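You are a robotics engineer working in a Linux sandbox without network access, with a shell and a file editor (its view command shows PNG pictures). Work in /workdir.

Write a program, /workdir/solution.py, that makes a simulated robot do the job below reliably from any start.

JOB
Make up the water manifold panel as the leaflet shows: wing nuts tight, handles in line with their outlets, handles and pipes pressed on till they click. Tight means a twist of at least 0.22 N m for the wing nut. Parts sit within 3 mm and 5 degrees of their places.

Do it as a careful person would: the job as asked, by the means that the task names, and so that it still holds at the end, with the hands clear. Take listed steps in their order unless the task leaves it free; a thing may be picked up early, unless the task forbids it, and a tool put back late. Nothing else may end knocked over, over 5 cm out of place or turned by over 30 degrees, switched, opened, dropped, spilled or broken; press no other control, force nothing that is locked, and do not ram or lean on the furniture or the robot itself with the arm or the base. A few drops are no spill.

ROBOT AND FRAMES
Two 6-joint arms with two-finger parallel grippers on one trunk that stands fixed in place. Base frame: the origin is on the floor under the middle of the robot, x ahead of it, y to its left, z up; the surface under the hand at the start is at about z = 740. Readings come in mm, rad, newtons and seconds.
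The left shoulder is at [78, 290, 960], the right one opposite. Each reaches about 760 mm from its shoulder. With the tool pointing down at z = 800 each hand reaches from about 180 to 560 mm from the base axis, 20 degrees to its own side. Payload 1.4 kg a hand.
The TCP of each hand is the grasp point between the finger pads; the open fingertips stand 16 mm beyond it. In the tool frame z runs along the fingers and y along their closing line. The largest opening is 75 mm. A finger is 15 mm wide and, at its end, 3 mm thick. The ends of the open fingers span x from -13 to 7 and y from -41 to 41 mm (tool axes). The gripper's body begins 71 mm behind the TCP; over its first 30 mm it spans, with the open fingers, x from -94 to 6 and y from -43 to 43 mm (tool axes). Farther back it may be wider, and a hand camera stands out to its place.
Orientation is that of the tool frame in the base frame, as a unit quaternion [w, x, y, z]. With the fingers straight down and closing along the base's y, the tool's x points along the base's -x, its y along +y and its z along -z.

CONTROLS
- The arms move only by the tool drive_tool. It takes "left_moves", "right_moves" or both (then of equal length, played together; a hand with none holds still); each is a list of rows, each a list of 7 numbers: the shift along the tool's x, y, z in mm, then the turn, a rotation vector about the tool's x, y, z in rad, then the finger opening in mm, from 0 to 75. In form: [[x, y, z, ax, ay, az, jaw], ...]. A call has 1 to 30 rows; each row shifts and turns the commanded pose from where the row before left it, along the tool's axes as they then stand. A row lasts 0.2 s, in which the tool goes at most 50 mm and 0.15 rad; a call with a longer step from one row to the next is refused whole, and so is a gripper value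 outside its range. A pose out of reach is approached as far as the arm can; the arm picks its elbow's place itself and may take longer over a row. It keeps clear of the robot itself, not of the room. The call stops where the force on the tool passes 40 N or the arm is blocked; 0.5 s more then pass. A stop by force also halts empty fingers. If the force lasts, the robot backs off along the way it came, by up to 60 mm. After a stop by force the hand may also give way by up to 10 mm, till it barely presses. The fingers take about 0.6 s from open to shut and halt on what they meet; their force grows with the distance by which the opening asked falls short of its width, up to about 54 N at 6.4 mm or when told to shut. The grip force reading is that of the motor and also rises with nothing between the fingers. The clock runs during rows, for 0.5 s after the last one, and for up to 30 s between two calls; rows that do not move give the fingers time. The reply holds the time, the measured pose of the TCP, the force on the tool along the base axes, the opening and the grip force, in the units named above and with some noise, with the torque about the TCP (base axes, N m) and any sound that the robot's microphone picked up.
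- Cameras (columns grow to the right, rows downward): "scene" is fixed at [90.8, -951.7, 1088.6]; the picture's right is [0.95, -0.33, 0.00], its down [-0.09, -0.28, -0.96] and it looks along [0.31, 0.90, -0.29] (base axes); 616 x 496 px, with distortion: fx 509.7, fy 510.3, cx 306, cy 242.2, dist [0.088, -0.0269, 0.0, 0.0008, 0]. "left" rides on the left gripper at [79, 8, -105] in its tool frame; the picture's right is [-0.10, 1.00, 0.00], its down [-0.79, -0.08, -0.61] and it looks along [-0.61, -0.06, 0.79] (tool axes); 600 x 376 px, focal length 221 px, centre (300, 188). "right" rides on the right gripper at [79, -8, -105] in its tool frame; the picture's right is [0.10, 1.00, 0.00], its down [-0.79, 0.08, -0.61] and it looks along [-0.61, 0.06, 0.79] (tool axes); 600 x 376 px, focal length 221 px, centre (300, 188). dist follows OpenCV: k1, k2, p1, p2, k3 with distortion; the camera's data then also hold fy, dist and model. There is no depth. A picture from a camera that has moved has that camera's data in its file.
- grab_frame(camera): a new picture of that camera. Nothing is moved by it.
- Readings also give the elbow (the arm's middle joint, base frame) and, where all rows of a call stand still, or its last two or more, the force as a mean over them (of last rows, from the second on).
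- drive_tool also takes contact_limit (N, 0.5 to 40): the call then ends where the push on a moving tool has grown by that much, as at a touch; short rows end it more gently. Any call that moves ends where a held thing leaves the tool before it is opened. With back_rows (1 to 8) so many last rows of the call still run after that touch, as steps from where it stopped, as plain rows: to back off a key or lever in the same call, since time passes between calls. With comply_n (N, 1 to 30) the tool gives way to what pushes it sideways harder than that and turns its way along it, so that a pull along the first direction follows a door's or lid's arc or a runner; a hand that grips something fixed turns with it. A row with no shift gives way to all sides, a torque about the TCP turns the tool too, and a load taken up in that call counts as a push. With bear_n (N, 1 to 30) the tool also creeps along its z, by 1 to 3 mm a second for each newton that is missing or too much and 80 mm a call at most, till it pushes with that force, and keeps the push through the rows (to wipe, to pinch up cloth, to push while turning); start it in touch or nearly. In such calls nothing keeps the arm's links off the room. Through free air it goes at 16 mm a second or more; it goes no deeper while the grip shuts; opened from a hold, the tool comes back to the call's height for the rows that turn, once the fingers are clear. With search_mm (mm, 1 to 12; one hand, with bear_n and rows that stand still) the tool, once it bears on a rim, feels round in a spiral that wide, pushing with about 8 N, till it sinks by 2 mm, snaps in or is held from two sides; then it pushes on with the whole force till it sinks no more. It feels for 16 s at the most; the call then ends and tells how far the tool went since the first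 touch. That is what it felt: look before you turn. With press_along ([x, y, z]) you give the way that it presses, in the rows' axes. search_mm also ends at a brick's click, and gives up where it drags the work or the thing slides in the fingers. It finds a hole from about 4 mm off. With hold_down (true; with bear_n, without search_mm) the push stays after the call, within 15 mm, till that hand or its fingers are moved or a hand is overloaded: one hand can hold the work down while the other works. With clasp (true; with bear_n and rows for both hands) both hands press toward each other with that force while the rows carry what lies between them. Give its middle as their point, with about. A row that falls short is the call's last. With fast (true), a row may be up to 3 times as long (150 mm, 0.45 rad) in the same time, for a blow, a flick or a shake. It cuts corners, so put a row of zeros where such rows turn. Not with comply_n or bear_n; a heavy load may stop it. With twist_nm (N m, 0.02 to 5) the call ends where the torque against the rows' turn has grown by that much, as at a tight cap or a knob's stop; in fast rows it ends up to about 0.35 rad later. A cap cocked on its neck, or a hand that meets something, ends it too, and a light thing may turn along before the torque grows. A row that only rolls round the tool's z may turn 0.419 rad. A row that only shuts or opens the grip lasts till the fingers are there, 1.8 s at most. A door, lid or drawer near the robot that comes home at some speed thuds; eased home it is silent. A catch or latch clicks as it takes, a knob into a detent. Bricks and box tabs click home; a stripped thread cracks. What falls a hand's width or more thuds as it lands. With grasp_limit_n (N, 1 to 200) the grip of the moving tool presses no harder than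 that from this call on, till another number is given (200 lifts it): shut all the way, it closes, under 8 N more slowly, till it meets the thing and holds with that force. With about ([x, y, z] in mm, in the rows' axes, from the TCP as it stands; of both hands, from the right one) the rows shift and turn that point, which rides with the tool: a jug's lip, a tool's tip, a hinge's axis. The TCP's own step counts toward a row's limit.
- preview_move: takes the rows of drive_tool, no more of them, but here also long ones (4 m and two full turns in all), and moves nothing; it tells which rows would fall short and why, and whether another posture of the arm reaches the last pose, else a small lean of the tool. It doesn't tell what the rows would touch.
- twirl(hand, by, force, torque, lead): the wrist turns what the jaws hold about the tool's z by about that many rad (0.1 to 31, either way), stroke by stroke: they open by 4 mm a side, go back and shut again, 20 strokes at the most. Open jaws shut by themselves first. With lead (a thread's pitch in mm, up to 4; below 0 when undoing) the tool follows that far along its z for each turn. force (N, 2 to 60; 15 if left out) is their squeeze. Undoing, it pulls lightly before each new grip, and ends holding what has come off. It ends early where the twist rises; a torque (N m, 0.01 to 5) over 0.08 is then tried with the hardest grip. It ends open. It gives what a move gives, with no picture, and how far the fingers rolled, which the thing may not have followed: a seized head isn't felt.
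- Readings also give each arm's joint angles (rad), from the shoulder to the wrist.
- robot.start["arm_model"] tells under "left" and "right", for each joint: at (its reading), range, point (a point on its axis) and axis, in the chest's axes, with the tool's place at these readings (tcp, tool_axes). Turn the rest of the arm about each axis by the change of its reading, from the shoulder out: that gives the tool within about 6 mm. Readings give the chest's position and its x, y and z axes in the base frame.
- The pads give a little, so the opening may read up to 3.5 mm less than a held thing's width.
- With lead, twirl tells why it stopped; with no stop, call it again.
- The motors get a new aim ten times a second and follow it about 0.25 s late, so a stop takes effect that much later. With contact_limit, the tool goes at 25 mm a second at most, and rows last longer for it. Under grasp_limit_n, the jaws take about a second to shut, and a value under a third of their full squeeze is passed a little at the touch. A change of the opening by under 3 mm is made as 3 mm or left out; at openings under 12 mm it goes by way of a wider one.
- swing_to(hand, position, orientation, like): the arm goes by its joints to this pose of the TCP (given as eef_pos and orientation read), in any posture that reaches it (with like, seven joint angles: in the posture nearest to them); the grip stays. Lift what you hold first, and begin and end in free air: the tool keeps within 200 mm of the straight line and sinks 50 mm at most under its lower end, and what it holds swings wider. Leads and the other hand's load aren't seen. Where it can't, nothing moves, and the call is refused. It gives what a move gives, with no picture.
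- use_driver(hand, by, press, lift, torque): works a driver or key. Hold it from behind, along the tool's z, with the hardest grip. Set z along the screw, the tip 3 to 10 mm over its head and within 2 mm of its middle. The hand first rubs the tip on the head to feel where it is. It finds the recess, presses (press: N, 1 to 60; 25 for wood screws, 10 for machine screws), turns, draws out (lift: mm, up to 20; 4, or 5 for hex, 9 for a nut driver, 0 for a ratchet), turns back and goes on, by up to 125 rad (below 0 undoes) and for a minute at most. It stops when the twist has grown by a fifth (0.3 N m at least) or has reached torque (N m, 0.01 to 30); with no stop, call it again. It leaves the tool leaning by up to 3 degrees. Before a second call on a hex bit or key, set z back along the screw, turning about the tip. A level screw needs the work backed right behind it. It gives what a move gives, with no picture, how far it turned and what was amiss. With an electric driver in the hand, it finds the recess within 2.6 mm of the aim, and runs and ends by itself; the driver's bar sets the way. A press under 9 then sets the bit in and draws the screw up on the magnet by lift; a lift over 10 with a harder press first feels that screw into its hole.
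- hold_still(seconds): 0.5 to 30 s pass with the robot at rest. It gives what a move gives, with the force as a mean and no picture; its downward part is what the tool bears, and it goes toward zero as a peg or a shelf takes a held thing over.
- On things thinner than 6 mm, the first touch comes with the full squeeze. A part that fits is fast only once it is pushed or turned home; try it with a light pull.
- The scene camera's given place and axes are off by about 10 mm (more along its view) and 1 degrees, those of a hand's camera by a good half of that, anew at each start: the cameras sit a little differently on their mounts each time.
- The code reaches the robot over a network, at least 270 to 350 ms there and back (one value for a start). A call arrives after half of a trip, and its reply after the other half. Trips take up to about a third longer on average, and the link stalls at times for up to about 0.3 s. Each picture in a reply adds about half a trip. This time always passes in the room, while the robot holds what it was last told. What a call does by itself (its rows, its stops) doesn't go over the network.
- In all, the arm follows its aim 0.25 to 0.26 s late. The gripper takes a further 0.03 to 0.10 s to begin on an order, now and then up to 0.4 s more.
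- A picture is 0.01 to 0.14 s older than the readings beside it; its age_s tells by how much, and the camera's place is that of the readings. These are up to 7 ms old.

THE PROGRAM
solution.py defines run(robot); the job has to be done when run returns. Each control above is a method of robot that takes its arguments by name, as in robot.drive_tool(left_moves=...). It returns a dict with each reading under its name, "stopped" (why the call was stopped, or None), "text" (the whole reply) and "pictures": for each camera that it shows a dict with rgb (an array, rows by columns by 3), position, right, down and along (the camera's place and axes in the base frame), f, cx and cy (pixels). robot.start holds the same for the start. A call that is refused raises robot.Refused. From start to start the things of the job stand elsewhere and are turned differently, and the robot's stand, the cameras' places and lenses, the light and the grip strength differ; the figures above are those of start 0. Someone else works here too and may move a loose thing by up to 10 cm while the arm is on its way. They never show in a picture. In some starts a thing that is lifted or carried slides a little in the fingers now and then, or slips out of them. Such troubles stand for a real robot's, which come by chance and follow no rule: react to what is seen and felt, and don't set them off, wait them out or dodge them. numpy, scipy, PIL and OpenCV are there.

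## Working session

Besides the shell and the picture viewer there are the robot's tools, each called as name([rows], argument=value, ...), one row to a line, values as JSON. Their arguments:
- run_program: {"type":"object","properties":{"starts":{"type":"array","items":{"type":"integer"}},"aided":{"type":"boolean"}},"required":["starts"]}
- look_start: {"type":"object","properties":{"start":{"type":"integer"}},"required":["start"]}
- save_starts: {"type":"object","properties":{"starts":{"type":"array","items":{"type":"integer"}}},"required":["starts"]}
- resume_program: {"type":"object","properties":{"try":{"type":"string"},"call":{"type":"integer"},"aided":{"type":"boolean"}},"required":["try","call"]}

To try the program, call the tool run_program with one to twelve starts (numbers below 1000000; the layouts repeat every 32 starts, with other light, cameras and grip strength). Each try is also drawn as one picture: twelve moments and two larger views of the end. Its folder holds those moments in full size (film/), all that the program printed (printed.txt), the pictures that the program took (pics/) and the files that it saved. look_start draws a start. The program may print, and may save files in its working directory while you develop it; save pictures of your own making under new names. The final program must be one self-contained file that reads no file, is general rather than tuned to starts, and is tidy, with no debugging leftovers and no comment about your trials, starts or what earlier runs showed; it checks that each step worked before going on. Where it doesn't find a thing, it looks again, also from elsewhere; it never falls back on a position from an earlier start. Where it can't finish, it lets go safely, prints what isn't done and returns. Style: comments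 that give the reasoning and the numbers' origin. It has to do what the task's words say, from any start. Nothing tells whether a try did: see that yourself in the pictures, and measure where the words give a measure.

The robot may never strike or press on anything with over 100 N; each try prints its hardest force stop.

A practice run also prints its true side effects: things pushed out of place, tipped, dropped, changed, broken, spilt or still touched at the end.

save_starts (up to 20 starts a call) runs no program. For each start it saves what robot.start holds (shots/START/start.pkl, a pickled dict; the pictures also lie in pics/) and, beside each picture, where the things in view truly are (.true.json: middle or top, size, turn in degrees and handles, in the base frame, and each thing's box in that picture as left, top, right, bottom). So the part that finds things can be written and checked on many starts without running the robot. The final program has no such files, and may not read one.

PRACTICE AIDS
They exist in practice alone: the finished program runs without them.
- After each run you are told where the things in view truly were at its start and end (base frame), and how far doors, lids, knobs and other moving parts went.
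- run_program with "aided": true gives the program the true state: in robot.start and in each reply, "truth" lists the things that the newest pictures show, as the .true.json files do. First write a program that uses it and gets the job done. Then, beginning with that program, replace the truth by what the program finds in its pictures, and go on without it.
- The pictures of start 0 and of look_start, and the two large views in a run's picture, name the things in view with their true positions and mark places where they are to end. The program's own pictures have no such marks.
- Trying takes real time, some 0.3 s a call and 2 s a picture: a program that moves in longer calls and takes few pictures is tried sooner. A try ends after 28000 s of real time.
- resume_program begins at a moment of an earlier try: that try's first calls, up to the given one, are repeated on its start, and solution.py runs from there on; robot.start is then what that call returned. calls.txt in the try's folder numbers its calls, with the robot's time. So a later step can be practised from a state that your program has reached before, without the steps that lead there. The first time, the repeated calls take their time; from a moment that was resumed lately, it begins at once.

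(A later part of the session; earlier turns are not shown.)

```bash
cd /workdir && cat src/head.py src/kin.py src/solid.py src/shapes.py
```

```text
import cv2
import numpy as np
from numpy.linalg import inv
from scipy.linalg import block_diag
from scipy.ndimage import gaussian_filter1d, maximum_filter1d
from scipy.spatial import ConvexHull
from scipy.spatial.transform import Rotation as Rot

DICE = np.random.default_rng(1)   # for the searches that go by random trials


def unit(v):
    v = np.asarray(v, float)
    return v / np.linalg.norm(v, axis=-1, keepdims=True)


def rot(v):
    return Rot.from_rotvec(np.asarray(v, float)).as_matrix()


def rotvec(R):
    return Rot.from_matrix(R).as_rotvec()


def pose(R=None, p=(0, 0, 0)):
    T = np.eye(4)
    if R is not None:
        T[:3, :3] = R
    T[:3, 3] = p
    return T


def read_pose(r, hand):
    w, x, y, z = r[hand + '_orientation']
    return pose(Rot.from_quat([x, y, z, w]).as_matrix(), r[hand + '_eef_pos'])


DOWN = np.diag([-1., 1, -1])
UP = np.array([0., 0, 1])


def spin(axis, angle):
    """Rotation matrices about one unit axis (Rodrigues), for any shape of angles."""
    K = np.cross(np.eye(3), axis)
    a = np.asarray(angle, float)[..., None, None]
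    return np.eye(3) + np.sin(a) * K + (1 - np.cos(a)) * (K @ K)


class Chain:
    """One arm's nominal kinematics, from robot.start['arm_model']."""
    REAL = [0, 1, 3, 4, 5, 6]   # the model's third joint has no range

    def __init__(self, start, hand):
        m = start['arm_model'][hand]
        chest = np.array(start['chest position'], float)
        self.at = np.array(m['at'])[self.REAL]
        self.lo, self.hi = np.array(m['range'])[self.REAL].T
        self.point = np.array(m['point'])[self.REAL] + chest
        self.axis = unit(np.array(m['axis'])[self.REAL])
        self.home = pose(Rot.from_matrix(np.array(m['tool_axes']).T).as_matrix(), m['tcp'] + chest)
        P, A = self.point, self.axis
        wrist = P[5] + A[5] * ((P[4] - P[5]) @ A[5])
        self.wrist = (inv(self.home) @ np.append(wrist, 1))[:3]
        self.links = np.linalg.norm([P[2] - P[1], P[3] - P[2], wrist - P[3]], axis=1)
        self.shoulder = np.linalg.norm((P[1] - P[0])[:2]), P[1, 2]
        radial = np.cross(A[1], UP)
        self.sense = np.sign([A[0, 2], 1, 1, 1, A[4] @ radial, A[5] @ self.home[:3, 2]])
        self.zero = self.at - self.sense * self._angles(self.home)[0]

    def frames(self, q):
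        """The motion of each link from the model's posture, for joint angles (..., 6)."""
        q = np.asarray(q, float)
        T, out = np.eye(4), []
        for j in range(6):
            S = np.zeros(q.shape[:-1] + (4, 4))
            S[..., :3, :3] = R = spin(self.axis[j], q[..., j] - self.at[j])
            S[..., :3, 3] = self.point[j] - R @ self.point[j]
            S[..., 3, 3] = 1
            T = T @ S
            out.append(T)
        return out

    def fk(self, q):
        return self.frames(q)[-1] @ self.home

    def _angles(self, T):
        R, p = T[..., :3, :3], T[..., :3, 3]
        w = p + R @ self.wrist - self.point[0] * [1, 1, 0]
        az = np.arctan2(w[..., 1], w[..., 0])
        out = np.stack([np.cos(az), np.sin(az), 0 * az], -1)
        side = np.cross(UP, out)
        sx, sy, sz = np.moveaxis(np.einsum('...i,...ij->...j', side, R), -1, 0)
        pitch = np.pi - np.arctan2((R[..., 2] * out).sum(-1), -R[..., 2, 2])
        a, b, c = self.links
        r = np.hypot(w[..., 0], w[..., 1]) - self.shoulder[0] - c * np.sin(pitch)
        h = w[..., 2] - self.shoulder[1] - c * np.cos(pitch)
        span = np.hypot(r, h)
        bend = np.arccos(np.clip((span ** 2 - a * a - b * b) / (2 * a * b), -1, 1))
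        lift = np.arctan2(r, h) - np.arctan2(b * np.sin(bend), a + b * np.cos(bend))
        q = [az, lift, bend, pitch - lift - bend, np.arcsin(np.clip(sz, -1, 1)), np.arctan2(sx, sy)]
        return np.stack(q, -1), a + b - span

    def ik(self, T):
        """Joint angles for tool poses (..., 4, 4), and the room left to the nearest limit in rad.

        The stretched elbow counts as a limit, at 100 mm of spare reach to the radian."""
        q, spare = self._angles(T)
        q = self.zero + self.sense * q
        return q, np.minimum(np.minimum(q - self.lo, self.hi - q).min(-1), spare / 100)


# ---------------------------------------------------------------- solids

NONE, RED, BLUE, WOOD, MAT, GREY, STEEL, BRASS, BLACK, HOLE, HAND = range(11)


def carry(T, points):
    return points @ np.swapaxes(T[..., :3, :3], -1, -2) + T[..., None, :3, 3]


class Solid:
    """A convex solid between two rings of corners."""
    SPACING = 1.5   # mm between edge samples: about two pixels at the fingertips

    def __init__(self, stuff, lower, upper):
        self.stuff = stuff
        a, b = np.array(lower, float), np.array(upper, float)
        self.corners = np.vstack([a, b])
        n = len(a)
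        a2, b2 = np.roll(a, -1, 0), np.roll(b, -1, 0)
        normals = unit(np.vstack([np.cross(b2 - a, b - a2), np.cross(a, a2).sum(0), np.cross(b, b2).sum(0)]))
        on_face = np.vstack([a, a[0], b[0]])
        self.normals = normals * np.sign(((on_face - self.corners.mean(0)) * normals).sum(1))[:, None]
        self.offsets = (self.normals * on_face).sum(1)
        edges = []
        for i in range(n):
            for p, q, other in ((a[i], a2[i], n), (b[i], b2[i], n + 1), (a[i], b[i], (i - 1) % n)):
                length = np.linalg.norm(q - p)
                count = int(np.ceil(min(length / self.SPACING, 8 + length / 6) - 0.37)) or 1
                for t in (np.arange(count) + 0.5) / count:
                    edges.append([p + t * (q - p), (q - p) / count, self.normals[i], self.normals[other]])
        self.edges = np.array(edges)


def prism(stuff, axis, outline, low, high, taper=1.0):
    """An outline in the plane of the two other axes, drawn out along one axis."""
    outline = np.array(outline, float)
    top = outline.mean(0) + (outline - outline.mean(0)) * taper
    return Solid(stuff, np.insert(outline, axis, low, 1), np.insert(top, axis, high, 1))


def box(stuff, x0, x1, y0, y1, z0, z1):
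    return prism(stuff, 2, [(x0, y0), (x1, y0), (x1, y1), (x0, y1)], z0, z1)


def rod(stuff, axis, middle, radius, low, high, taper=1.0, sides=20, phase=0.0):
    a = (np.arange(sides) + phase) * 2 * np.pi / sides
    return prism(stuff, axis, middle + radius * np.c_[np.cos(a), np.sin(a)], low, high, taper)


class Shape:
    """Solids that move together."""

    def __init__(self, solids):
        self.solids = solids
        self.stuff = np.array([s.stuff for s in solids])
        most = max(len(s.offsets) for s in solids)
        self.normals = np.array([np.resize(s.normals, (most, 3)) for s in solids])
        self.offsets = np.array([np.resize(s.offsets, most) for s in solids])
        self.bounds = np.array([[s.corners.min(0), s.corners.max(0)] for s in solids])
        self.corners = np.vstack([s.corners for s in solids])
        self.middle = (self.corners.min(0) + self.corners.max(0)) / 2
        self.radius = np.linalg.norm(self.corners - self.middle, axis=1).max()
        self.edges = np.vstack([s.edges for s in solids])
        spaced = np.vstack([self.corners, self.edges[:, 0]])
        self.points = spaced[np.unique(np.rint(spaced / (3 + self.radius / 12)), axis=0, return_index=True)[1]]
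        self.hull = self.corners[ConvexHull(self.corners).vertices]
        self.sharp = (self.edges[:, 2] * self.edges[:, 3]).sum(1) < 0.8

    def depth(self, p, margin):
        """How deep each point lies in the shape, or less than 0 outside it; exact within the margin."""
        flat = p.reshape(-1, 3)
        depth = np.full(len(flat), -float(margin))
        close = np.nonzero(np.linalg.norm(flat - self.middle, axis=1) < self.radius + margin)[0]
        for solid, (low, high) in zip(self.solids, self.bounds):
            near = close[((flat[close] > low - margin) & (flat[close] < high + margin)).all(1)]
            depth[near] = np.maximum(depth[near], (solid.offsets - flat[near] @ solid.normals.T).min(1))
        return depth.reshape(p.shape[:-1])

    def outline(self, eye):
        """The edge samples that can show from the eye: silhouettes and sharp creases."""
        facing = np.einsum('nij,nj->ni', self.edges[:, 2:], eye - self.edges[:, 0]) > 0
        return np.nonzero((facing[:, 0] != facing[:, 1]) | (facing[:, 0] & self.sharp))[0]

    def cast(self, eye, rays):
        """Distance, stuff and normal where each unit ray first meets the shape."""
        depth, stuff, normal = np.full(len(rays), np.inf), np.zeros(len(rays), int), np.zeros_like(rays)
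        to = self.middle - eye
        near = np.nonzero(to @ to - (rays @ to) ** 2 < self.radius ** 2)[0]
        slab = (self.bounds - eye).astype('f4').transpose(1, 2, 0)[..., None] / (rays[near].T[:, None] + 1e-9).astype('f4')
        k, r = np.nonzero(np.minimum(*slab).max(0) <= np.maximum(*slab).min(0))
        r = near[r]
        slope = np.einsum('nij,nj->ni', self.normals[k], rays[r]) + 1e-12
        t = (self.offsets - self.normals @ eye)[k] / slope
        entry = np.where(slope < 0, t, 0)
        face, entry = entry.argmax(1), entry.max(1)
        hit = np.nonzero((entry > 0) & (entry <= np.where(slope > 0, t, np.inf).min(1)))[0]
        hit = hit[np.argsort(-entry[hit])]   # the nearest is written last
        depth[r[hit]], stuff[r[hit]], normal[r[hit]] = entry[hit], self.stuff[k[hit]], self.normals[k[hit], face[hit]]
        return depth, stuff, normal


# ---------------------------------------------------------------- the parts
# All sizes are the parts' own, in mm, measured in close pictures of them.

BENCH_Z = 740            # the surface under the hands, from the job's sheet
MAT_Z = BENCH_Z + 14     # the tray's mat
BOARD_Z = MAT_Z + 18     # the top of the panel's board
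SEAT_X, SEAT_Z = 30, 25  # a seated manifold's axis, from the middle of the board's top
STUD_Y, STUD_TOP, BAR_Z = 92, 66, 40
BRANCHES = (-50, 0, 50)  # along the manifold
STEM_X, STEM_FOOT, STEM_TOP = 37, 14.4, 25.7   # from the manifold's axis
SOCKET_X, SOCKET_TOP = 78, 32
PIPE_LENGTH = 90
RACK = [(x, 346) for x in (5, 65, 125)]   # the pipes' blocks, from the tray's middle, on either side


def panel_shape():
    """x points to the hot strip, y to the lettering; the origin is the middle of the board's top."""
    parts = [box(WOOD, -130, 130, -135, 135, -18, 0),
             box(RED, 95.4, 121, -75, 75, 0, 5.7), box(BLUE, -121, -95.4, -75, 75, 0, 5.7)]
    for s in (1, -1):
        ys = s * 84.2, s * 100.1
        parts += [box(GREY, -56, 56, *ys, 0, 10), box(GREY, -12, 12, s * 101, s * 107, 0, 47.5),
                  prism(GREY, 1, [(-14.2, 10), (14.2, 10), (14.2, 25), (12.5, 29), (-12.5, 29), (-14.2, 25)], *ys),
                  rod(STEEL, 2, (0, s * STUD_Y), 2.9, 29, STUD_TOP, sides=12)]
        parts += [prism(GREY, 1, [(k * 46, 10), (k * 56, 10), (k * 56, 28.8), (k * 48, 28.8), (k * 46, 25)], *ys)
                  for k in (1, -1)]
    return Shape(parts)


def manifold_shape(colour):
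    """In the panel's axes when seated; the origin is the middle of the body's axis."""
    side = 1 if colour == RED else -1
    parts = [rod(colour, 1, (0, 0), 15.2, -103.7, 103.7),
             rod(colour, 1, (0, 0), 18.9, 77, 82.4), rod(colour, 1, (0, 0), 18.9, -82.4, -77),
             rod(BRASS, 1, (0, 0), 13.3, 103.7, 122, sides=6, phase=0.5),
             rod(BRASS, 1, (0, 0), 12.6, -109.5, -103.7, sides=6, phase=0.5)]
    for y in BRANCHES:
        stem, socket = (side * STEM_X, y), (side * SOCKET_X, y)
        parts += [rod(colour, 0, (y, 0), 10.15, 0, socket[0]),
                  rod(colour, 2, socket, 12.1, -18.6, 11), rod(BRASS, 2, socket, 12.1, 11, SOCKET_TOP),
                  rod(HOLE, 2, socket, 8.8, SOCKET_TOP - 1, SOCKET_TOP + 0.05),
                  rod(BRASS, 2, stem, 9.2, 8, STEM_FOOT), rod(STEEL, 2, stem, 3.6, STEM_FOOT, STEM_TOP, sides=12)]
    return Shape(parts)


def handle_shape(colour):
    """The blades lie along x; the origin is the mouth of the hub's hole."""
    half = [(18.6, 3.9), (19.8, 5.1), (19.8, 14.9), (18.6, 16.1)]
    return Shape([rod(colour, 2, (0, 0), 8, 0, 17.2), prism(colour, 1, half + [(-x, z) for x, z in half[::-1]], -4.5, 4.5),
                  rod(HOLE, 2, (0, 0), 4.3, -0.05, 1, sides=12)])


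def nut_shape():
    """The wings lie along x; the origin is the middle of the hub's underside."""
    wing = np.array([(6.8, 2.3), (12.1, 4), (18.9, 12.2), (18.5, 17), (17.3, 19.7), (12.3, 19.6), (6, 10)])
    return Shape([rod(STEEL, 2, (0, 0), 7.8, 0, 11, taper=0.89), rod(HOLE, 2, (0, 0), 3.35, -0.05, 11.05, sides=12)]
                 + [prism(STEEL, 1, wing * [k, 1], -1.6, 1.6) for k in (1, -1)])


def bar_shape():
    return Shape([box(BLACK, -52, 52, -8, 8, 0, 11.8), rod(HOLE, 2, (0, 0), 4, -0.05, 11.85, sides=12)])


def pipe_shape(colour):
    return Shape([rod(colour, 2, (0, 0), 8, 0, PIPE_LENGTH), rod(HOLE, 2, (0, 0), 6, PIPE_LENGTH - 1, PIPE_LENGTH + 0.05)])


def tray_shape():
    """The mat with its two end rims and the blocks that hold the pipes."""
    parts = [box(MAT, -163, 163, -393.5, 393.5, -1.1, 0), box(WOOD, -163.2, 163.2, -400.8, 400.8, -14, -1.1)]
    for s in (1, -1):
        parts.append(box(WOOD, -163.2, 163.2, s * 393.2, s * 400.8, -1.1, 13.1))
        parts += [box(WOOD, x - 18, x + 18, s * y - 18, s * y + 18, 0, 20) for x, y in RACK]
    return Shape(parts)


# A finger's sections: z, then its x from and to and its y from and to, y counted from the pad.
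FINGER = np.array([[15.3, -3.6, 5.5, 0.4, 1.5], [13, -6.6, 6, 0.2, 1.8], [10, -9.7, 6.3, 0.1, 2.3], [0, -18, 5.8, 0.2, 4.1],
                   [-12, -28.6, 5.6, 0.6, 6.7], [-26, -40.7, 5.5, 1.5, 12.3], [-40, -55.5, 5.2, 1.7, 18.5]])


def fingers_shape(opening):
    parts = []
    for side in (1, -1):
        rings = [[(x, side * (y + opening / 2), z) for x, y in ((x0, y0), (x1, y0), (x1, y1), (x0, y1))]
                 for z, x0, x1, y0, y1 in FINGER]
        parts += [Solid(HAND, a, b) for a, b in zip(rings, rings[1:])]
    return Shape(parts)


def palm_shape():
    """The fingers' roots, the gripper's body and the wrist, a little generous: it only hides things."""
    return Shape([prism(HAND, 1, [(7, -38), (-56, -38), (-96, -58), (-96, -72), (7, -72)], -66, 66),
                  box(HAND, -96, 8, -45, 45, -104, -72), box(HAND, -135, -10, -36, 36, -220, -104)])
```

```bash
cd /workdir && cat src/world.py
```

```text
# ---------------------------------------------------------------- where things are

def adjoint(T):
    """Turns a small motion (turn, shift) in T's own axes into one about the base's origin."""
    A = np.zeros((6, 6))
    A[:3, :3] = A[3:, 3:] = T[:3, :3]
    A[3:, :3] = np.cross(np.eye(3), T[:3, 3]) @ T[:3, :3]
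    return A


def nudge(step):
    return pose(rot(step[:3]), step[3:])


def spread(up, yaw, tilt, level, height):
    """The covariance of a pose, from its deviations about and along an axis and across it."""
    along = np.outer(up, up)
    across = np.eye(3) - along
    return block_diag(yaw ** 2 * along + tilt ** 2 * across, height ** 2 * along + level ** 2 * across)


def scatter(cov, count):
    scale = np.sqrt(np.diag(cov).clip(1e-18))
    size, axes = np.linalg.eigh(cov / np.outer(scale, scale))
    return DICE.normal(size=(count, len(cov))) * np.sqrt(size.clip(0)) @ axes.T * scale


class Thing:
    """A rigid body whose pose is kept relative to its carrier: the room, another thing or a hand."""

    def __init__(self, world, name, shape, size=6, rough=False):
        self.world, self.name, self.shape, self.rough = world, name, shape, rough
        self.local, self.carrier = None, None
        self.slot = world.allot(self, size)

    @property
    def T(self):
        return self.local if self.carrier is None else self.carrier.T @ self.local

    def shift(self, step):
        if len(step) and self.local is not None:
            self.local = self.local @ nudge(step)

    def jacobian(self):
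        J = np.zeros((6, len(self.world.P))) if self.carrier is None else self.carrier.jacobian()
        if self.slot.stop > self.slot.start:
            J[:, self.slot] = adjoint(self.T)
        return J

    def put(self, T, cov, carrier=None):
        """Starts the estimate afresh at this pose in the base frame."""
        self.carrier, self.local = carrier, T if carrier is None else inv(carrier.T) @ T
        P = self.world.P
        P[self.slot] = P[:, self.slot] = 0
        P[self.slot, self.slot] = cov

    def loosen(self, cov):
        self.world.P[self.slot, self.slot] += cov


class Ghost:
    """A shape at a pose relative to a thing, outside the filter."""

    def __init__(self, shape, local, carrier):
        self.shape, self.local, self.carrier = shape, local, carrier

    @property
    def T(self):
        return self.carrier.T @ self.local


class Limb:
    """An arm as it truly stands: the readings, corrected by what its pictures have shown.

    The errors are the base's pose, each joint's zero and give under weight, a passing
    error in each joint that fades as the arm moves on, and the camera's seat."""
    BASE, ZERO, GIVE, PLAY, MOUNT = (slice(i, i + 6) for i in range(0, 30, 6))
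    USUAL = np.r_[0, -0.015, 0, 0, 0, 0, np.zeros(6), 0, 0.001, 0.001, 0.008, 0.015, 0.005, np.zeros(12)]
    SIGMA = np.r_[[0.015] * 3, [6] * 3, [0.03] * 6, 0, 0.001, 0.002, 0.008, 0.01, 0.01,
                  0.0015, 0.0015, 0.0015, 0.003, 0.003, 0.003, [0.008] * 3, [5.5] * 3]
    MASSES = 1.5, 1.0, 0.5, 0.4, 0.7   # kg, upper arm to gripper, as is usual for such an arm

    def __init__(self, world, start, hand):
        self.world, self.hand = world, hand
        self.chain = Chain(start, hand)
        self.mount = inv(self.chain.home) @ camera_pose(start['pictures'][hand])
        self.slot = world.allot(self, 30)
        self.play = slice(self.slot.start + self.PLAY.start, self.slot.start + self.PLAY.stop)
        self.error = self.USUAL.copy()
        world.P[self.slot, self.slot] = np.diag(self.SIGMA ** 2)
        self.q = self.q_seen = self.chain.at.copy()
        self.load, self._T, self.balance = 0.0, None, np.ones(3, "f4")
        self.opening = np.inf
        self.fingers, self.palm = Thing(world, 'fingers', None, 0), Thing(world, 'palm', palm_shape(), 0, rough=True)
        for part in self.fingers, self.palm:
            part.carrier, part.local = self, np.eye(4)
        self.set(self.q, start[hand + '_opening'])

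    def set(self, q, opening=None):
        self.q, self._T = np.array(q), None
        if opening is not None and abs(opening - self.opening) > 0.05:
            self.opening, self.fingers.shape = opening, fingers_shape(max(opening, 0))

    def shift(self, step):
        self.error, self._T = self.error + step, None

    def _joints(self, q):
        F = np.array(self.chain.frames(q))
        points = np.einsum('jab,jb->ja', F[:, :3, :3], self.chain.point) + F[:, :3, 3]
        return points, np.einsum('jab,jb->ja', F[:, :3, :3], self.chain.axis), F[-1] @ self.chain.home

    def _torques(self, q):
        """What gravity puts on each joint, in N m."""
        p, axes, T = self._joints(q)
        centres = np.array([(p[1] + p[2]) / 2, (p[2] + p[3]) / 2, p[4], p[5], carry(T, np.array([[-40, 0, -95]]))[0], T[:3, 3]])
        weight = np.array([*self.MASSES, self.load])[:, None] * -9.81e-3 * UP
        return np.array([np.cross(centres[max(j - 1, 0):] - p[j], weight[max(j - 1, 0):]).sum(0) @ axes[j] for j in range(6)])

    def _bend(self, q):
        return self.error[self.ZERO] + self.error[self.PLAY] + self.error[self.GIVE] * self._torques(q)

    def _base(self):
        foot = pose(None, self.chain.point[0])
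        return foot @ nudge(self.error[self.BASE]) @ inv(foot)

    def true(self, q):
        return self._base() @ self.chain.fk(q + self._bend(q))

    def reading(self, T):
        """The joint readings at which the tool truly has this pose."""
        true = self.chain.ik(inv(self._base()) @ T)[0]
        return true - self._bend(true - self._bend(true))

    def room(self, T):
        """How far from the joints' limits these true poses are, in rad."""
        true, _ = self.chain.ik(inv(self._base()) @ T)
        q = true - self._bend(self.q)
        limits = np.minimum(q - self.chain.lo, self.chain.hi - q).min(-1)
        return np.minimum(limits, q[..., 2] - self.chain.zero[2] - 0.4)   # a nearly straight elbow cannot be placed finely

    @property
    def T(self):
        if self._T is None:
            self._T = self.true(self.q)
        return self._T

    @property
    def lens(self):
        return self.mount @ nudge(self.error[self.MOUNT])

    @property
    def camera(self):
        return self.T @ self.lens

    def jacobian(self, camera=False):
        p, axes, _ = self._joints(self.q + self._bend(self.q))
        joints = adjoint(self._base()) @ np.hstack([axes, np.cross(p, axes)]).T
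        J = np.zeros((6, len(self.world.P)))
        J[:, self.slot] = np.hstack([adjoint(self._base() @ pose(None, self.chain.point[0])), joints,
                                     joints * self._torques(self.q), joints, adjoint(self.camera) * camera])
        return J

    def loosen(self, times):
        self.world.P[self.play, self.play] += np.diag((times * self.SIGMA[self.PLAY]) ** 2)

    def age(self):
        """Lets the passing error fade by the way that the arm has gone since the last picture."""
        keep = 0.95 * np.exp(-np.linalg.norm(self.q - self.q_seen) / 0.5)
        self.q_seen = self.q.copy()
        self.world.P[self.play] *= keep
        self.world.P[:, self.play] *= keep
        self.loosen(np.sqrt(1 - keep ** 2))
        self.error[self.PLAY] *= keep
        self._T = None


def camera_pose(picture):
    axes = np.array([picture['right'], picture['down'], picture['along']]).T
    return pose(Rot.from_matrix(axes).as_matrix(), picture['position'])


# The tint of each stuff (red against green, yellow against blue) and how far it strays.
TINTS = {RED: (0.35, 0.23, 0.13, 0.13), BLUE: (-0.09, -0.28, 0.06, 0.11), WOOD: (0.08, 0.17, 0.04, 0.055),
         MAT: (-0.01, 0.035, 0.03, 0.05), GREY: (0.02, 0.045, 0.035, 0.05), STEEL: (0.03, 0.05, 0.06, 0.09),
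         BRASS: (0.12, 0.32, 0.09, 0.12), BLACK: (0.015, 0.04, 0.04, 0.055), HAND: (0.01, 0.01, 0.09, 0.12)}


def tint(rgb):
    r, g, b = np.moveaxis(np.asarray(rgb, 'f4'), -1, 0)
    total = r + g + b + 12   # the 12 calms the grain in the darkest pixels
    return np.stack([(r - g) / total, (r + g - 2 * b) / total / 3 ** 0.5], -1)


class View:
    """One picture of a hand's camera."""

    def __init__(self, limb, picture):
        self.limb, self.rgb = limb, np.ascontiguousarray(picture['rgb'][..., :3])
        self.f = picture['f']
        self.centre = np.array([picture['cx'], picture['cy']]) - 0.5   # pixel centres lie on whole numbers
        self.size = np.array(self.rgb.shape[1::-1])
        self.q = limb.chain.ik(camera_pose(picture) @ inv(limb.mount))[0]
        self.report = {}   # for each thing the share of its edges that were matched, and their length

    @property
    def floats(self):
        return self.rgb.astype('f4')

    def anchor(self, thing):
        """Keeps the camera's pose relative to a thing, so that it follows later corrections."""
        self.ground, self.local = thing, inv(thing.T) @ self.limb.camera
        self.fingers = [Ghost(part.shape, inv(thing.T) @ part.T, thing) for part in (self.limb.fingers, self.limb.palm)]

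    @property
    def camera(self):
        return self.ground.T @ self.local

    def share(self, *things):
        """The matched share of these things' edges, or None where too little of them is in sight."""
        seen = np.array([self.report[t] for t in things if t in self.report]).reshape(-1, 2)
        return np.average(seen[:, 0], weights=seen[:, 1]) if seen[:, 1].sum() > 25 else None

    def project(self, p):
        return p[..., :2] / np.maximum(p[..., 2:], 1) * self.f + self.centre

    def rays(self, uv):
        return unit(np.concatenate([(uv - self.centre) / self.f, np.ones(uv.shape[:-1] + (1,))], -1))

    def inside(self, uv, margin=2):
        return ((uv >= margin) & (uv <= self.size - 1 - margin)).all(-1)


def cast(things, eye, rays):
    """Distance, stuff, normal and index of the thing that each ray meets first."""
    depth, stuff = np.full(len(rays), np.inf), np.zeros(len(rays), int)
    normal, which = np.zeros_like(rays), np.full(len(rays), -1)
    for k, thing in enumerate(things):
        T = thing.T
        d, s, n = thing.shape.cast((eye - T[:3, 3]) @ T[:3, :3], rays @ T[:3, :3])
        first = d < depth
        depth[first], stuff[first], normal[first], which[first] = d[first], s[first], n[first] @ T[:3, :3].T, k
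    return depth, stuff, normal, which


class Edges:
    """The things' edges as a camera should see them, and the edges near them in its picture."""

    def __init__(self, view, things, reach):
        C, scenery = view.limb.camera, things + [t for t in view.limb.world.things() if t not in things]
        found = []
        for k, thing in enumerate(things):
            M = inv(C) @ thing.T
            e = thing.shape.edges[thing.shape.outline(inv(M)[:3, 3])]
            p = carry(M, e[:, 0])
            uv = view.project(p)
            run = view.project(p + e[:, 1] @ M[:3, :3].T) - uv
            found.append(np.c_[np.full(len(p), k), p, uv, run][(p[:, 2] > 25) & view.inside(uv, 3)])
        a = np.vstack(found)
        length = np.linalg.norm(a[:, 6:], axis=1) + 1e-9
        n = a[:, [7, 6]] * [1, -1] / length[:, None]
        uv = a[:, 4:6]
        rays = view.rays(np.vstack([uv, uv - 0.9 * n, uv + 0.9 * n])) @ C[:3, :3].T
        depth, stuff, normal, which = cast(scenery, C[:3, 3], rays)
        stuff, normal, which = stuff.reshape(3, -1), normal.reshape(3, -1, 3), which.reshape(3, -1)
        border = stuff[1] != stuff[2]
        crease = ~border & ((normal[1] * normal[2]).sum(1) < 0.5) & (stuff[1] != HAND)
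        keep = (depth[:len(a)] > np.linalg.norm(a[:, 1:4], axis=1) - 0.5) & (border | crease)
        keep &= (which[1:] == a[:, 0]).any(0) & ~np.array([t.rough for t in scenery] + [False])[which[1:]].any(0)
        self.which, self.uv, self.n = a[keep, 0].astype(int), uv[keep], n[keep]
        self.stuff, self.border = stuff[1:, keep], border[keep]
        # Neighbours closer than 2.5 pixels tell the same; creases are often rounded and count less.
        self.weight = np.minimum(length[keep] / 2.5, 1) * np.where(self.border, 1, 0.2)
        p = a[keep, 1:4]
        pull = np.c_[self.n, -(self.n * p[:, :2]).sum(1) / p[:, 2]] * view.f / p[:, 2:] @ C[:3, :3].T
        self.points = carry(C, p)
        self.J = np.c_[np.cross(self.points, pull), pull]   # pixels across the edge for a motion about the origin
        if len(p):
            self._search(view, reach)

    def _search(self, view, reach):
        t = np.arange(-np.ceil(reach) - 3, np.ceil(reach) + 3.1, 0.5)
        at = (self.uv[:, None] + self.n[:, None] * t[:, None]).astype('f4')
        line = cv2.remap(view.floats, at, None, cv2.INTER_CUBIC, borderMode=cv2.BORDER_REPLICATE).clip(0)
        slope = np.linalg.norm(gaussian_filter1d(line, 1.3, 1, order=1), axis=2) * 2
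        smooth = gaussian_filter1d(line, 1.3, 1)
        tints = tint(smooth * view.limb.balance)
        left, mid, right = slope[:, 4:-6], slope[:, 5:-5], slope[:, 6:-4]
        self.offset = t[5:-5] + (0.25 * (left - right) / np.minimum(left + right - 2 * mid, -1e-3)).clip(-0.3, 0.3)
        # An edge counts by its contrast, and by how well the colours 2 pixels to either side suit the model.
        faint = 2.5 + 0.025 * smooth[:, 5:-5].sum(2)
        self.score = ((mid >= left) & (mid > right)) * mid ** 2 / (mid ** 2 + faint ** 2)
        table = np.array([TINTS.get(s, (0, 0, 9, 9)) for s in range(HAND + 1)], 'f4')
        sides, usual = (tints[:, 1:-9], tints[:, 9:-1]), table[self.stuff][:, :, None]
        wanted = (usual[1] - usual[0])[..., :2] * (usual[..., 2:] < 1).all(0)
        size = (wanted ** 2).sum(2) + 1e-9
        for seen, own, toward in zip(sides, usual, (wanted, -wanted)):
            off = seen - own[..., :2]
            off -= toward * ((off * toward).sum(2) / size).clip(0, 0.35)[..., None]   # colour bleeds over an edge
            self.score *= (0.08 + np.exp(-0.5 * ((off / own[..., 2:]) ** 2).sum(2))).clip(0, 0.5) / 0.5
        darker = (self.stuff[0] == HAND) * 1. - (self.stuff[1] == HAND)   # the fingers are darker than most things
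        self.score *= np.where(darker[:, None] * (smooth[:, 9:-1] - smooth[:, 1:-9]).sum(2) < 0, 0.3, 1)
        share = ((sides[1] - sides[0]) * wanted).sum(2) / size
        self.score *= np.where(size > 0.01, (share * 3.5).clip(0.03, 1), 1)

    def pick(self, expected, width):
        """Each sample's best edge within about this width of where it is expected, and its score."""
        vote = self.score * np.exp(-0.5 * ((self.offset - expected[:, None]) / width[:, None]) ** 2)
        best = np.arange(len(vote)), vote.argmax(1)
        return self.offset[best], self.score[best]

    def trial(self, rows, mean, cov, doubt):
        """The motion that puts most samples on edges, by ever narrower random trials, and that share."""
        J, middle = self.J[rows], self.score.shape[1] // 2
        x, width = mean + scatter(cov, int(min(500 * doubt, 5000))), min(0.6 * doubt, 3.5)
        while True:
            table = gaussian_filter1d(maximum_filter1d(self.score[rows], 2 * int(width * 1.3) + 1, 1), width, 1)
            table[:, [0, -1]] = 0
            at = np.rint(2 * x @ J.T + middle).astype(int).clip(0, 2 * middle)
            share = table[np.arange(len(J)), at] @ self.weight[rows] / self.weight[rows].sum()
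            x = x[np.argsort(-share)[:50]]
            if width < 0.9:
                return x[0], share.max()
            near = np.linalg.solve(np.eye(6) + cov @ J.T @ J * 6 / len(J) / width ** 2, cov)
            x, width = np.vstack([x, np.repeat(x, 30, 0) + scatter(near, 1500)]), width * 0.75


class World:
    """One Kalman filter over the errors of both arms and the poses of all things."""

    def __init__(self):
        self.P, self.members = np.zeros((0, 0)), []

    def allot(self, member, size):
        self.members.append(member)
        self.P = np.pad(self.P, (0, size))
        return slice(len(self.P) - size, len(self.P))

    def things(self):
        return [m for m in self.members if isinstance(m, Thing) and m.local is not None]

    def shift(self, step):
        for member in self.members:
            member.shift(step[member.slot])

    def save(self):
        return self.P.copy(), [m.error.copy() if isinstance(m, Limb) else m.local for m in self.members]

    def restore(self, saved):
        self.P = saved[0].copy()
        for member, state in zip(self.members, saved[1]):
            if isinstance(member, Limb):
                member.shift(state - member.error)
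            else:
                member.local = state

    def _solve(self, H, b):
        used = np.nonzero(H.any(0))[0]
        gain = self.P[:, used] @ np.linalg.inv(np.eye(len(used)) + H[np.ix_(used, used)] @ self.P[np.ix_(used, used)])
        return gain @ b[used], gain @ H[np.ix_(used, used)] @ self.P[used]

    def measure(self, J, miss, sigma):
        """A plain update: rows J of the state miss what was measured by so much."""
        step, gained = self._solve(J.T @ J / sigma ** 2, J.T @ miss / sigma ** 2)
        self.shift(step)
        self.P -= (gained + gained.T) / 2

    def _guess(self, edges, groups):
        """A first estimate for the fit: the things are tried in turn, the largest first."""
        P, estimate = self.P.copy(), np.zeros(len(self.P))
        for thing, rows, A in sorted(groups, key=lambda group: -edges.weight[group[1]].sum()):
            rows = np.nonzero(rows & edges.border)[0]
            rows = rows[::len(rows) // 150 + 1]
            mean, cov, J = A @ estimate, A @ P @ A.T, edges.J[rows]
            doubt = np.sqrt(((J @ cov) * J).sum() / max(len(rows), 1))
            if doubt > 0.8 and len(rows) > 12:
                motion, share = edges.trial(rows, mean, cov, doubt)
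                if share > 0.3:
                    H = 12 * J.T @ J / len(rows)
                    gain = P @ A.T @ np.linalg.solve(H @ cov + np.eye(6), H)
                    estimate, P = estimate + gain @ (motion - mean), P - gain @ A @ P
        return estimate

    def fit(self, view, things, rounds=2, reach=18):
        """Fits the things' edges to a picture; returns each one's matched share and edge length."""
        limb = view.limb
        total, gained, width, report = np.zeros(len(self.P)), 0 * self.P, 3.5, {}
        for turn in range(rounds):
            edges = Edges(view, things, 3 if turn else reach)
            if not len(edges.uv):
                break
            lens = limb.jacobian(camera=True)
            groups = [(things[k], edges.which == k, things[k].jacobian() - lens) for k in np.unique(edges.which)]
            estimate = total if turn else self._guess(edges, groups)
            doubt, expected = np.zeros((2, len(edges.uv)))
            for thing, rows, A in groups:
                doubt[rows] = ((edges.J[rows] @ (A @ self.P @ A.T)) * edges.J[rows]).sum(1)
                expected[rows] = edges.J[rows] @ (A @ (estimate - total))
            doubt = 1 + 2 * np.sqrt(doubt.clip(0))
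            for _ in range(4):
                near = np.minimum(doubt, width)
                offset, score = edges.pick(expected, near)
                weight = edges.weight * score / (1 + (2 * (offset - expected) / near) ** 2) ** 2 / 0.5 ** 2
                weight *= edges.border | (near < 2)
                H, b = np.zeros_like(self.P), np.zeros(len(self.P))
                for thing, rows, A in groups:
                    JW = edges.J[rows].T * weight[rows]
                    info = JW @ edges.J[rows]
                    soft = np.linalg.inv(np.eye(6) + info @ self._shared(edges.points[rows], view))
                    H += A.T @ soft @ info @ A
                    b += A.T @ soft @ JW @ offset[rows]
                estimate, gained = self._solve(H, b + H @ total)
                for thing, rows, A in groups:
                    expected[rows] = edges.J[rows] @ (A @ (estimate - total))
                width = max(width * 0.85, 1.2)
            self.shift(estimate - total)
            total = estimate
            offset, score = edges.pick(expected, np.ones(len(expected)))
            good = np.minimum(score * 2, 1) * (abs(offset - expected) < 1)
            report = {thing: (np.average(good[rows], weights=edges.weight[rows]), edges.weight[rows].sum() * 2.5)
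                      for thing, rows, A in groups}
        self.P -= (gained + gained.T) / 2
        return report

    def even_out(self, view):
        """Sets the camera's white balance so that the mat has its usual tint."""
        uv = np.mgrid[10:view.size[0]:12, 5:view.size[1]:12].reshape(2, -1).T
        C = view.limb.camera
        mat = uv[cast(self.things(), C[:3, 3], view.rays(uv) @ C[:3, :3].T)[1] == MAT]
        if len(mat) > 40:
            rgb = view.floats[mat[:, 1], mat[:, 0]] + 4
            gains = np.array([0.34, 0.35, 0.31]) / np.median(rgb / rgb.sum(1, keepdims=True), 0)
            view.limb.balance += 0.4 * (gains.clip(0.85, 1.15) - view.limb.balance).astype('f4')

    @staticmethod
    def _shared(points, view):
        """The error that all edges of a thing share in one picture (blur, light, my models): 0.25 pixel."""
        middle = points.mean(0)
        sight = middle - view.limb.camera[:3, 3]
        mm = 0.25 * np.linalg.norm(sight) / view.f
        size = points.std(0).sum() * 1.5 + 3
        A = adjoint(pose(None, middle))
        deep = max(mm * np.linalg.norm(sight) / size, mm)
        return A @ spread(unit(sight), 0.5 * mm / size, mm / size, mm, deep) @ A.T
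```

```bash
cd /workdir && cat src/find.py src/space.py
```

```text
# ---------------------------------------------------------------- finding things

def colour_mask(view, colour):
    a, b = np.moveaxis(tint(cv2.GaussianBlur(view.rgb, (0, 0), 0.7) * view.limb.balance), -1, 0)
    return (a > 0.17) & (a > 0.9 * b) if colour == RED else (b < -0.13) & (a < -0.02)


def blobs(mask, least):
    count, labels, stats, _ = cv2.connectedComponentsWithStats(mask.astype('u1'))
    return [np.argwhere(labels == k)[:, ::-1].astype(float) for k in range(1, count) if stats[k, 4] >= least]


def ground(view, uv, z):
    """Where the pixels' rays meet a level plane."""
    C = view.limb.camera
    rays = view.rays(uv) @ C[:3, :3].T
    return C[:3, 3] + rays * (z - C[2, 3]) / np.minimum(rays[..., 2:], -0.05)


def find_strips(view):
    """The middles of the panel's hot and cold strips: two parallel 150 x 26 mm patches, 216 mm apart."""
    strips = {}
    for colour in (RED, BLUE):
        strips[colour] = []
        for uv in blobs(colour_mask(view, colour), 80):
            corners = cv2.boxPoints(cv2.minAreaRect(ground(view, uv, BOARD_Z + 4)[:, :2].astype('f4')))
            short, long = sorted([corners[1] - corners[0], corners[2] - corners[1]], key=np.linalg.norm)
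            sizes = np.linalg.norm([long, short], axis=1)
            if 115 < sizes[0] < 200 and 15 < sizes[1] < 50 and view.inside(uv, 1).all():
                strips[colour].append((np.append(corners.mean(0), BOARD_Z + 4), np.append(unit(long), 0)))
    pairs = [(abs(np.linalg.norm(a - b) - 216) / 55 + abs(u @ unit(a - b)) / 0.3 + abs(v @ unit(a - b)) / 0.3, a, b)
             for a, u in strips[RED] for b, v in strips[BLUE]]
    misfit, hot, cold = min(pairs, key=lambda pair: pair[0], default=(9, None, None))
    return (hot, cold) if misfit < 1.8 else None


def pin(world, view, thing, local, seen, sigma):
    """Draws points of a thing toward the lines of sight through where they seem to be."""
    limb = view.limb
    sights = unit(carry(inv(limb.camera), np.array(seen)))
    A, J, miss = thing.jacobian() - limb.jacobian(camera=True), [], []
    for p, sight in zip(carry(thing.T, np.array(local, float)), sights @ limb.camera[:3, :3].T):
        across = np.eye(3) - np.outer(sight, sight)
        J.append(np.c_[np.cross(p, across), across] @ A)
        miss.append(across @ (limb.camera[:3, 3] - p))
    world.measure(np.vstack(J), np.concatenate(miss), sigma)


def slopes(rgb):
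    """The picture's gradients as a tensor (uu, uv, vv) of trace 1, and how much of an edge each pixel is."""
    smooth = cv2.GaussianBlur(rgb, (0, 0), 0.7)
    u, v = (cv2.Sobel(smooth, cv2.CV_32F, *order, scale=1 / 8) for order in ((1, 0), (0, 1)))
    tensor = np.array([u * u, u * v, v * v]).sum(3)
    size = tensor[0] + tensor[2] + 1e-6
    return tensor / size, size / (size + (2 + 0.025 * smooth.sum(2)) ** 2), size / cv2.dilate(size, None)


def clues(views, things, stuff, points):
    """How much the pictures show at each point that the known things don't explain: that colour, or any edges."""
    total, count = np.zeros((2,) + points.shape[:-1])
    for view in views:
        C, size = view.camera, view.size // 4
        uv = np.mgrid[:size[1], :size[0]][::-1].reshape(2, -1).T * 4 + 1.5
        _, seen, normal, _ = cast(things + view.fingers, C[:3, 3], view.rays(uv) @ C[:3, :3].T)
        seen, upward = seen.reshape(size[::-1]).astype('u1'), normal[:, 2].reshape(size[::-1]) > 0.9
        if stuff in (RED, BLUE):
            sign, known = colour_mask(view, stuff), np.isin(seen, (stuff, HAND))
        else:
            sign = slopes(view.floats)[1] ** 2
            known = (seen != NONE) & ~(np.isin(seen, (MAT, WOOD)) & upward) | (cv2.dilate(seen, None) != seen)
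        known = cv2.dilate(known.astype('u1'), None)
        p = carry(inv(C), points)
        uv = view.project(p)
        inside = view.inside(uv, 4) & (p[..., 2] > 40)
        u, v = np.moveaxis(np.rint(uv).astype(int) * inside[..., None], -1, 0)
        weight = inside * (known[v // 4, u // 4] == 0) * (250 / np.linalg.norm(p, axis=-1)) ** 4
        total, count = total + weight * sign[v, u], count + weight
    return total / (count + 0.1)


class Pattern:
    """A shape's visible edges as seen from all sides, so that many poses can be tried at once."""
    SIDES, SAMPLES = 260, 56

    def __init__(self, shape):
        self.shape, self.own = shape, shape.stuff[0]
        k = np.arange(self.SIDES) + 0.5
        z, a = 1 - 2 * k / self.SIDES, k * np.pi * (3 - 5 ** 0.5)
        self.sides = np.c_[np.sqrt(1 - z * z) * np.cos(a), np.sqrt(1 - z * z) * np.sin(a), z]
        self.rows, self.length = np.zeros((self.SIDES, self.SAMPLES, 7), 'f4'), np.zeros(self.SIDES)

    def _learn(self, side):
        shape = self.shape
        eye = shape.middle + self.sides[side] * (170 + shape.radius)
        p, run = np.moveaxis(shape.edges[shape.outline(eye), :2], 1, 0)
        across = np.cross(run, unit(p - eye))
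        length = np.linalg.norm(across, axis=1) + 1e-9
        step = 0.5 * across / length[:, None]
        depth, stuff, normal = (a.reshape(3, len(p), -1) for a in shape.cast(eye, unit(np.vstack([p, p - step, p + step]) - eye)))
        border, crease = (stuff[1] != stuff[2])[:, 0], (normal[1] * normal[2]).sum(1) < 0.5
        weight = np.cumsum(length * np.where(border, 1, 0.3 * crease) * (depth[0, :, 0] > np.linalg.norm(p - eye, axis=1) - 0.5))
        inner = (stuff[1:] == self.own)[..., 0]
        rows = np.c_[p, run * np.where(inner[1], -1, 1)[:, None], border & inner.any(0)]
        self.rows[side] = rows[np.searchsorted(weight, (np.arange(self.SAMPLES) + 0.5) / self.SAMPLES * weight[-1])]
        self.length[side] = weight[-1]

    def seen_from(self, eyes):
        """For each eye: samples (point, way along the edge, whether the own stuff ends there) and their length."""
        side = ((eyes - self.shape.middle) @ self.sides.T).argmax(1)
        for k in np.unique(side[self.length[side] == 0]):
            self._learn(k)
        return self.rows[side], self.length[side]


class Patch:
    """The piece of a picture round a point, as tables of how well an edge of each direction fits at each pixel."""
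    WAYS, WIDTHS = 16, (3.5, 2.2, 1.3, 0.7)

    def __init__(self, view, pattern, point, reach, things):
        self.pattern, self.from_base = pattern, inv(view.camera)
        p = carry(self.from_base, point[None])[0]
        self.distance = np.linalg.norm(p)
        pixels = view.f * self.distance / p[2] ** 2   # to the mm, at the most
        scale = min(1, 70 / (pixels * pattern.shape.radius))
        half = int((pattern.shape.radius + reach) * pixels * scale) + 6
        self.f, self.centre = view.f * scale, (view.centre - view.project(p)) * scale + half
        grid = np.mgrid[:2 * half + 1, :2 * half + 1][::-1].transpose(1, 2, 0)
        uv = ((grid - self.centre) / scale + view.centre).astype('f4')
        rgb = cv2.GaussianBlur(view.floats, (0, 0), 0.5 / scale) if scale < 0.8 else view.floats
        rgb = cv2.remap(rgb, uv, None, cv2.INTER_CUBIC, borderMode=cv2.BORDER_REPLICATE).clip(0)
        tensor, edge, ridge = slopes(rgb)
        # What stands in front of the point's level hides it; there a pose is neither right nor wrong.
        C, coarse = view.camera, uv[::3, ::3]
        rays = view.rays(coarse.reshape(-1, 2)) @ C[:3, :3].T
        depth, stuff = cast(things + view.fingers, C[:3, 3], rays)[:2]
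        hidden = (np.minimum(depth, 1e4) * rays[:, 2] + C[2, 3] > point[2] + 4) & (depth < self.distance + 10) | (stuff == HAND)
        hidden = cv2.dilate(hidden.reshape(coarse.shape[:2]).astype('u1'), np.ones((2, 2)))
        self.open = (hidden[grid[..., 1] // 3, grid[..., 0] // 3] == 0) & view.inside(uv)
        self.open[[0, -1]] = self.open[:, [0, -1]] = False
        usual = np.array(TINTS[pattern.own], 'f4')
        off = (tint(cv2.GaussianBlur(rgb, (0, 0), 0.7) * view.limb.balance) - usual[:2]) / usual[2:]
        suits = (0.08 + np.exp(-0.5 * (off ** 2).sum(2))).clip(0, 0.5) / 0.5
        tables = []
        for a in np.arange(self.WAYS) * 2 * np.pi / self.WAYS:
            c, s = np.cos(a), np.sin(a)
            plain = edge * ridge ** 0.5 * (tensor[0] * c * c + 2 * tensor[1] * c * s + tensor[2] * s * s) ** 4
            inner, outer = (np.roll(suits, (k * round(2.2 * s), k * round(2.2 * c)), (0, 1)) for k in (1, -1))
            tables += [plain, plain * inner * (1 - 0.6 * outer * (pattern.own in (RED, BLUE)))]
        tables = np.stack(tables, -1).astype('f4')
        self.tables = [cv2.GaussianBlur(cv2.dilate(tables, np.ones((2 * int(w) + 1,) * 2)), (0, 0), 0.5 + w / 2.5) for w in self.WIDTHS]

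    def match(self, T, level):
        """For each pose: the mean fit of its edges where they are in sight, and their length in mm."""
        A = (self.from_base @ T).astype('f4')
        rows, length = self.pattern.seen_from(-np.einsum('nji,nj->ni', A[:, :3, :3], A[:, :3, 3]))
        p, run = carry(A, rows[..., :3]), rows[..., 3:6] @ A[:, :3, :3].transpose(0, 2, 1)
        flat = p[..., :2] / np.maximum(p[..., 2:], 1)
        run = run[..., :2] - flat * run[..., 2:]
        way = np.rint(np.arctan2(-run[..., 0], run[..., 1]) * (self.WAYS / 2 / np.pi)).astype('i4') % self.WAYS
        u, v = np.moveaxis(np.rint(flat * self.f + self.centre).astype('i4').clip(0, len(self.open) - 1), -1, 0)
        seen = self.open[v, u]
        fit = self.tables[level][v, u, 2 * way + rows[..., 6].astype('i4')]
        return (fit * seen).sum(1) / seen.sum(1).clip(1), length * seen.mean(1)


class Search:
    """Finds a part's pose near a point: random poses, the best of them varied in ever smaller steps."""
    CHANCE = 0.2   # the fit that edges reach by luck

    def __init__(self, views, kind, point, reach, things):
        self.kind, self.point, self.reach = kind, point, reach
        patches = []
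        for view in views:
            p = carry(inv(view.camera), point[None])[0]
            if p[2] > 50 and view.inside(view.project(p), 4):
                patches.append((np.linalg.norm(p) ** 2 / p[2], view))
        patches = [Patch(view, kind.pattern, point, reach, things) for _, view in sorted(patches, key=lambda pair: pair[0])[:4]]
        self.patches = sorted(patches, key=lambda patch: -patch.open.mean() * patch.f / patch.distance)[:3]

    def merit(self, T, level):
        return sum((fit - self.CHANCE) * length for fit, length in (patch.match(T, level) for patch in self.patches))

    def share(self, T):
        fit, length = np.array([patch.match(T[None], 2) for patch in self.patches]).reshape(-1, 2).T
        return fit @ length / max(length.sum(), 6 * self.kind.shape.radius)

    def _vary(self, T, free, size):
        """Copies of poses, turned about the vertical and shifted; the free ones in all six ways."""
        shape = self.kind.shape
        step = DICE.normal(size=(len(T), 6)) * size * DICE.uniform(0.3, 1.3, (len(T), 1))
        step[:, [0, 1, 5]] *= np.where(free[:, None], 1, [0, 0, 0.15])
        R, middle = rot(step[:, :3] * 1.3 / shape.radius) @ T[:, :3, :3], carry(T, shape.middle[None])[:, 0]
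        return poses(R, middle + step[:, 3:] - R @ shape.middle)

    def refine(self, T, free, first=0):
        """The best pose that these lead to, and whether it is a free one."""
        pixel = min(patch.distance / patch.f for patch in self.patches)
        for level, keep, brood in ((0, 90, 20), (1, 50, 30), (1, 30, 40), (2, 20, 50), (2, 14, 60), (3, 10, 80), (3, 6, 80))[first:]:
            merit = self.merit(T, level)
            best = np.argsort(-merit * np.where(free, 0.9, 1))[:keep]   # a free pose has more ways to fit by luck
            T, free = T[best], free[best]
            young = self._vary(np.repeat(T, brood, 0), np.repeat(free, brood), 0.9 * Patch.WIDTHS[level] * pixel)
            young[::brood] = T
            T = young[self.merit(young, level).reshape(-1, brood).argmax(1) + brood * np.arange(len(T))]
            if keep == 30:   # a part that looks much the same either way up must be tried both ways
                T, free = np.concatenate([T, T[:10] @ self.kind.flip]), np.r_[free, free[:10]]
        best = (self.merit(T, 3) * np.where(free, 0.9, 1)).argmax()
        return T[best], free[best]

    def lying(self, relief, count=5000):
        """The best pose that rests on what is there: as on a plane, or at any tilt where the ground has a step."""
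        shape = self.kind.shape
        xy = self.point[:2] + DICE.normal(size=(count, 2)) * self.reach / 2.2
        R = spin(UP, DICE.uniform(0, 2 * np.pi, count)) @ np.array(self.kind.rests)[DICE.integers(len(self.kind.rests), size=count), :3, :3]
        heights = relief.top(xy[:200] + DICE.normal(size=(200, 2)) * min(shape.radius / 3, 8))
        free = (np.ptp(heights) > 5) & (np.arange(count) % 2 == 0)
        R = rot(DICE.normal(size=(count, 3)) * [1, 1, 0] * min(12 / shape.radius, 0.5) * free[:, None]) @ R
        p = (shape.hull - shape.middle).astype('f4') @ R.transpose(0, 2, 1).astype('f4')
        z = (relief.top(xy[:, None] + 0.88 * p[..., :2]) - p[..., 2]).max(1)
        return self.refine(poses(R, np.c_[xy, z] - R @ shape.middle), free)


# ---------------------------------------------------------------- free space

def _hand_points():
    """Points on the hand's skin, the side to which the jaws move each, and the margin that each wants."""
    sections = np.vstack([FINGER, [-61, -92, 5, 2.7, 31]])
    rows = []
    for z in (15.5, 13, 10, 6, 2, -3, -8, -14, -20, -27, -34, -42, -51, -61):
        x0, x1, y0, y1 = (np.interp(-z, -sections[:, 0], column) for column in sections.T[1:])
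        depth = 15.5 - z
        for x in np.linspace(x0, x1, int((x1 - x0) / (5 + depth / 8)) + 2):
            rows += [(x, side * y, z, side, 1 + depth / 16) for side in (1, -1) for y in (y0, y1)]
    rows += [(x, y, -71, 0, 6) for x in np.linspace(-94, 6, 6) for y in np.linspace(-43, 43, 6)]
    rows += [(x, y, -101, 0, 7) for x in np.linspace(-94, 6, 5) for y in (-46, 0, 46)]
    rows += [(92 + x, y, -116 + z, 0, 8) for x, z in ((-17, 0), (17, 0), (0, 17), (0, -17), (-45, 0), (-75, 0)) for y in (-15, 15)]
    rows += [(x, y, z, 0, 9) for z in (-135, -165, -200) for x, y in
             ((-5, 0), (-25, 32), (-25, -32), (-60, 38), (-60, -38), (-100, 36), (-100, -36), (-132, 15), (-132, -15))]
    rows = np.array(rows, 'f4')
    return rows[:, :3], rows[:, 3:4] * np.array([0, 0.5, 0], 'f4'), rows[:, 4]


SKIN, SKIN_OPENS, SKIN_MARGIN = _hand_points()


def skin(opening):
    return SKIN + SKIN_OPENS * np.asarray(opening, 'f4')[..., None, None]


class Relief:
    """The room as a map of heights on a 1 mm grid, as one arm has to mind it."""
    CORNER, SIZE = np.array([0, -850]), (950, 1500)
    STEPS = np.array([0, 1, 2, 4, 7, 11, 17], 'f4')   # the map is also kept widened by so many mm
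    STAND = 165, 862   # the front edge and the top of the plate that carries the arms, by preview_move

    def __init__(self, things, tray, posts=()):
        height = self.height = np.full(self.SIZE, BENCH_Z, 'f4')
        height[:self.STAND[0], 350:1350] = self.STAND[1]
        for thing in things:
            for solid in thing.shape.solids:
                self._draw(solid, thing.T)
        # The leaflet stands 220 mm or more behind the tray's middle and leans back by about 28 degrees.
        if tray is not None:
            self._draw(prism(NONE, 1, [(198, 0), (205, 15), (328, 285), (400, 285), (400, 0)], -300, 300), tray)
        for p in posts:   # the other arm's foot and hand
            self._draw(rod(NONE, 2, p[:2], 125, 0, 1400), np.eye(4))
        maps = [height]
        for r in range(int(self.STEPS[-1])):
            height = cv2.dilate(height, cv2.getStructuringElement(cv2.MORPH_RECT if r % 3 == 1 else cv2.MORPH_CROSS, (3, 3)))
            if r + 1 in self.STEPS:
                maps.append(height)
        self.maps = np.array(maps).reshape(len(maps), -1)

    def _draw(self, solid, T):
        corners, normals = carry(T, solid.corners) - np.append(self.CORNER, 0), solid.normals @ T[:3, :3].T
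        low, high = (np.clip(c[:2], 0, self.SIZE).astype(int) for c in (corners.min(0), corners.max(0) + 2))
        patch, up = self.height[low[0]:high[0], low[1]:high[1]], normals[:, 2] > 0.1
        if patch.size:
            hull = cv2.convexHull(np.rint((corners[:, :2] - low)[:, ::-1] * 8).astype('i4'))
            covered = cv2.fillConvexPoly(np.zeros(patch.shape, 'u1'), hull, 1, shift=3) > 0
            x, y = (np.arange(low[k], high[k]) + self.CORNER[k] - T[k, 3] for k in (0, 1))
            faces = [(d - n[0] * x[:, None] - n[1] * y) / n[2] for n, d in zip(normals[up], solid.offsets[up])]
            np.maximum(patch, np.min(faces, 0) + T[2, 3], out=patch, where=covered)

    def cells(self, p):
        i = np.rint(p[..., :2] - self.CORNER).astype('i4')
        return i[..., 0].clip(0, self.SIZE[0] - 1) * self.SIZE[1] + i[..., 1].clip(0, self.SIZE[1] - 1)

    def top(self, p, step=0):
        return self.maps[step][self.cells(p)]

    def gap(self, p):
        """About how far points are from what stands there; a gap below counts double, as heights are surer."""
        cells, gap = self.cells(p), -99
        for r, heights in zip(self.STEPS, self.maps):
            gap = np.maximum(gap, np.minimum(r + 0.5, 2 * (p[..., 2] - heights[cells])))
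        return gap

    def slack(self, T, opening, held=None):
        """The hand's least gap at each of these poses, as a multiple of the margin that it wants."""
        T, slack = T.astype('f4'), np.zeros(len(T))
        opening = np.broadcast_to(opening, len(T))
        for i in range(0, len(T), 500):
            part = slice(i, i + 500)
            slack[part] = (self.gap(carry(T[part], skin(opening[part]))) / SKIN_MARGIN).min(1)
        return slack if held is None else np.minimum(slack, self.gap(carry(T, held)).min(1) / 2)

    def hides(self, eyes, p):
        """Whether something stands between each eye and the point; the first 25 mm are its own."""
        way = eyes - p
        steps = p + unit(way)[:, None] * np.arange(25, 200, 3)[:, None]
        steps = np.where(np.linalg.norm(steps - p, axis=2, keepdims=True) < np.linalg.norm(way, axis=1)[:, None, None], steps, eyes[:, None])
        return (self.top(steps, 4) > steps[..., 2]).any(1)
```

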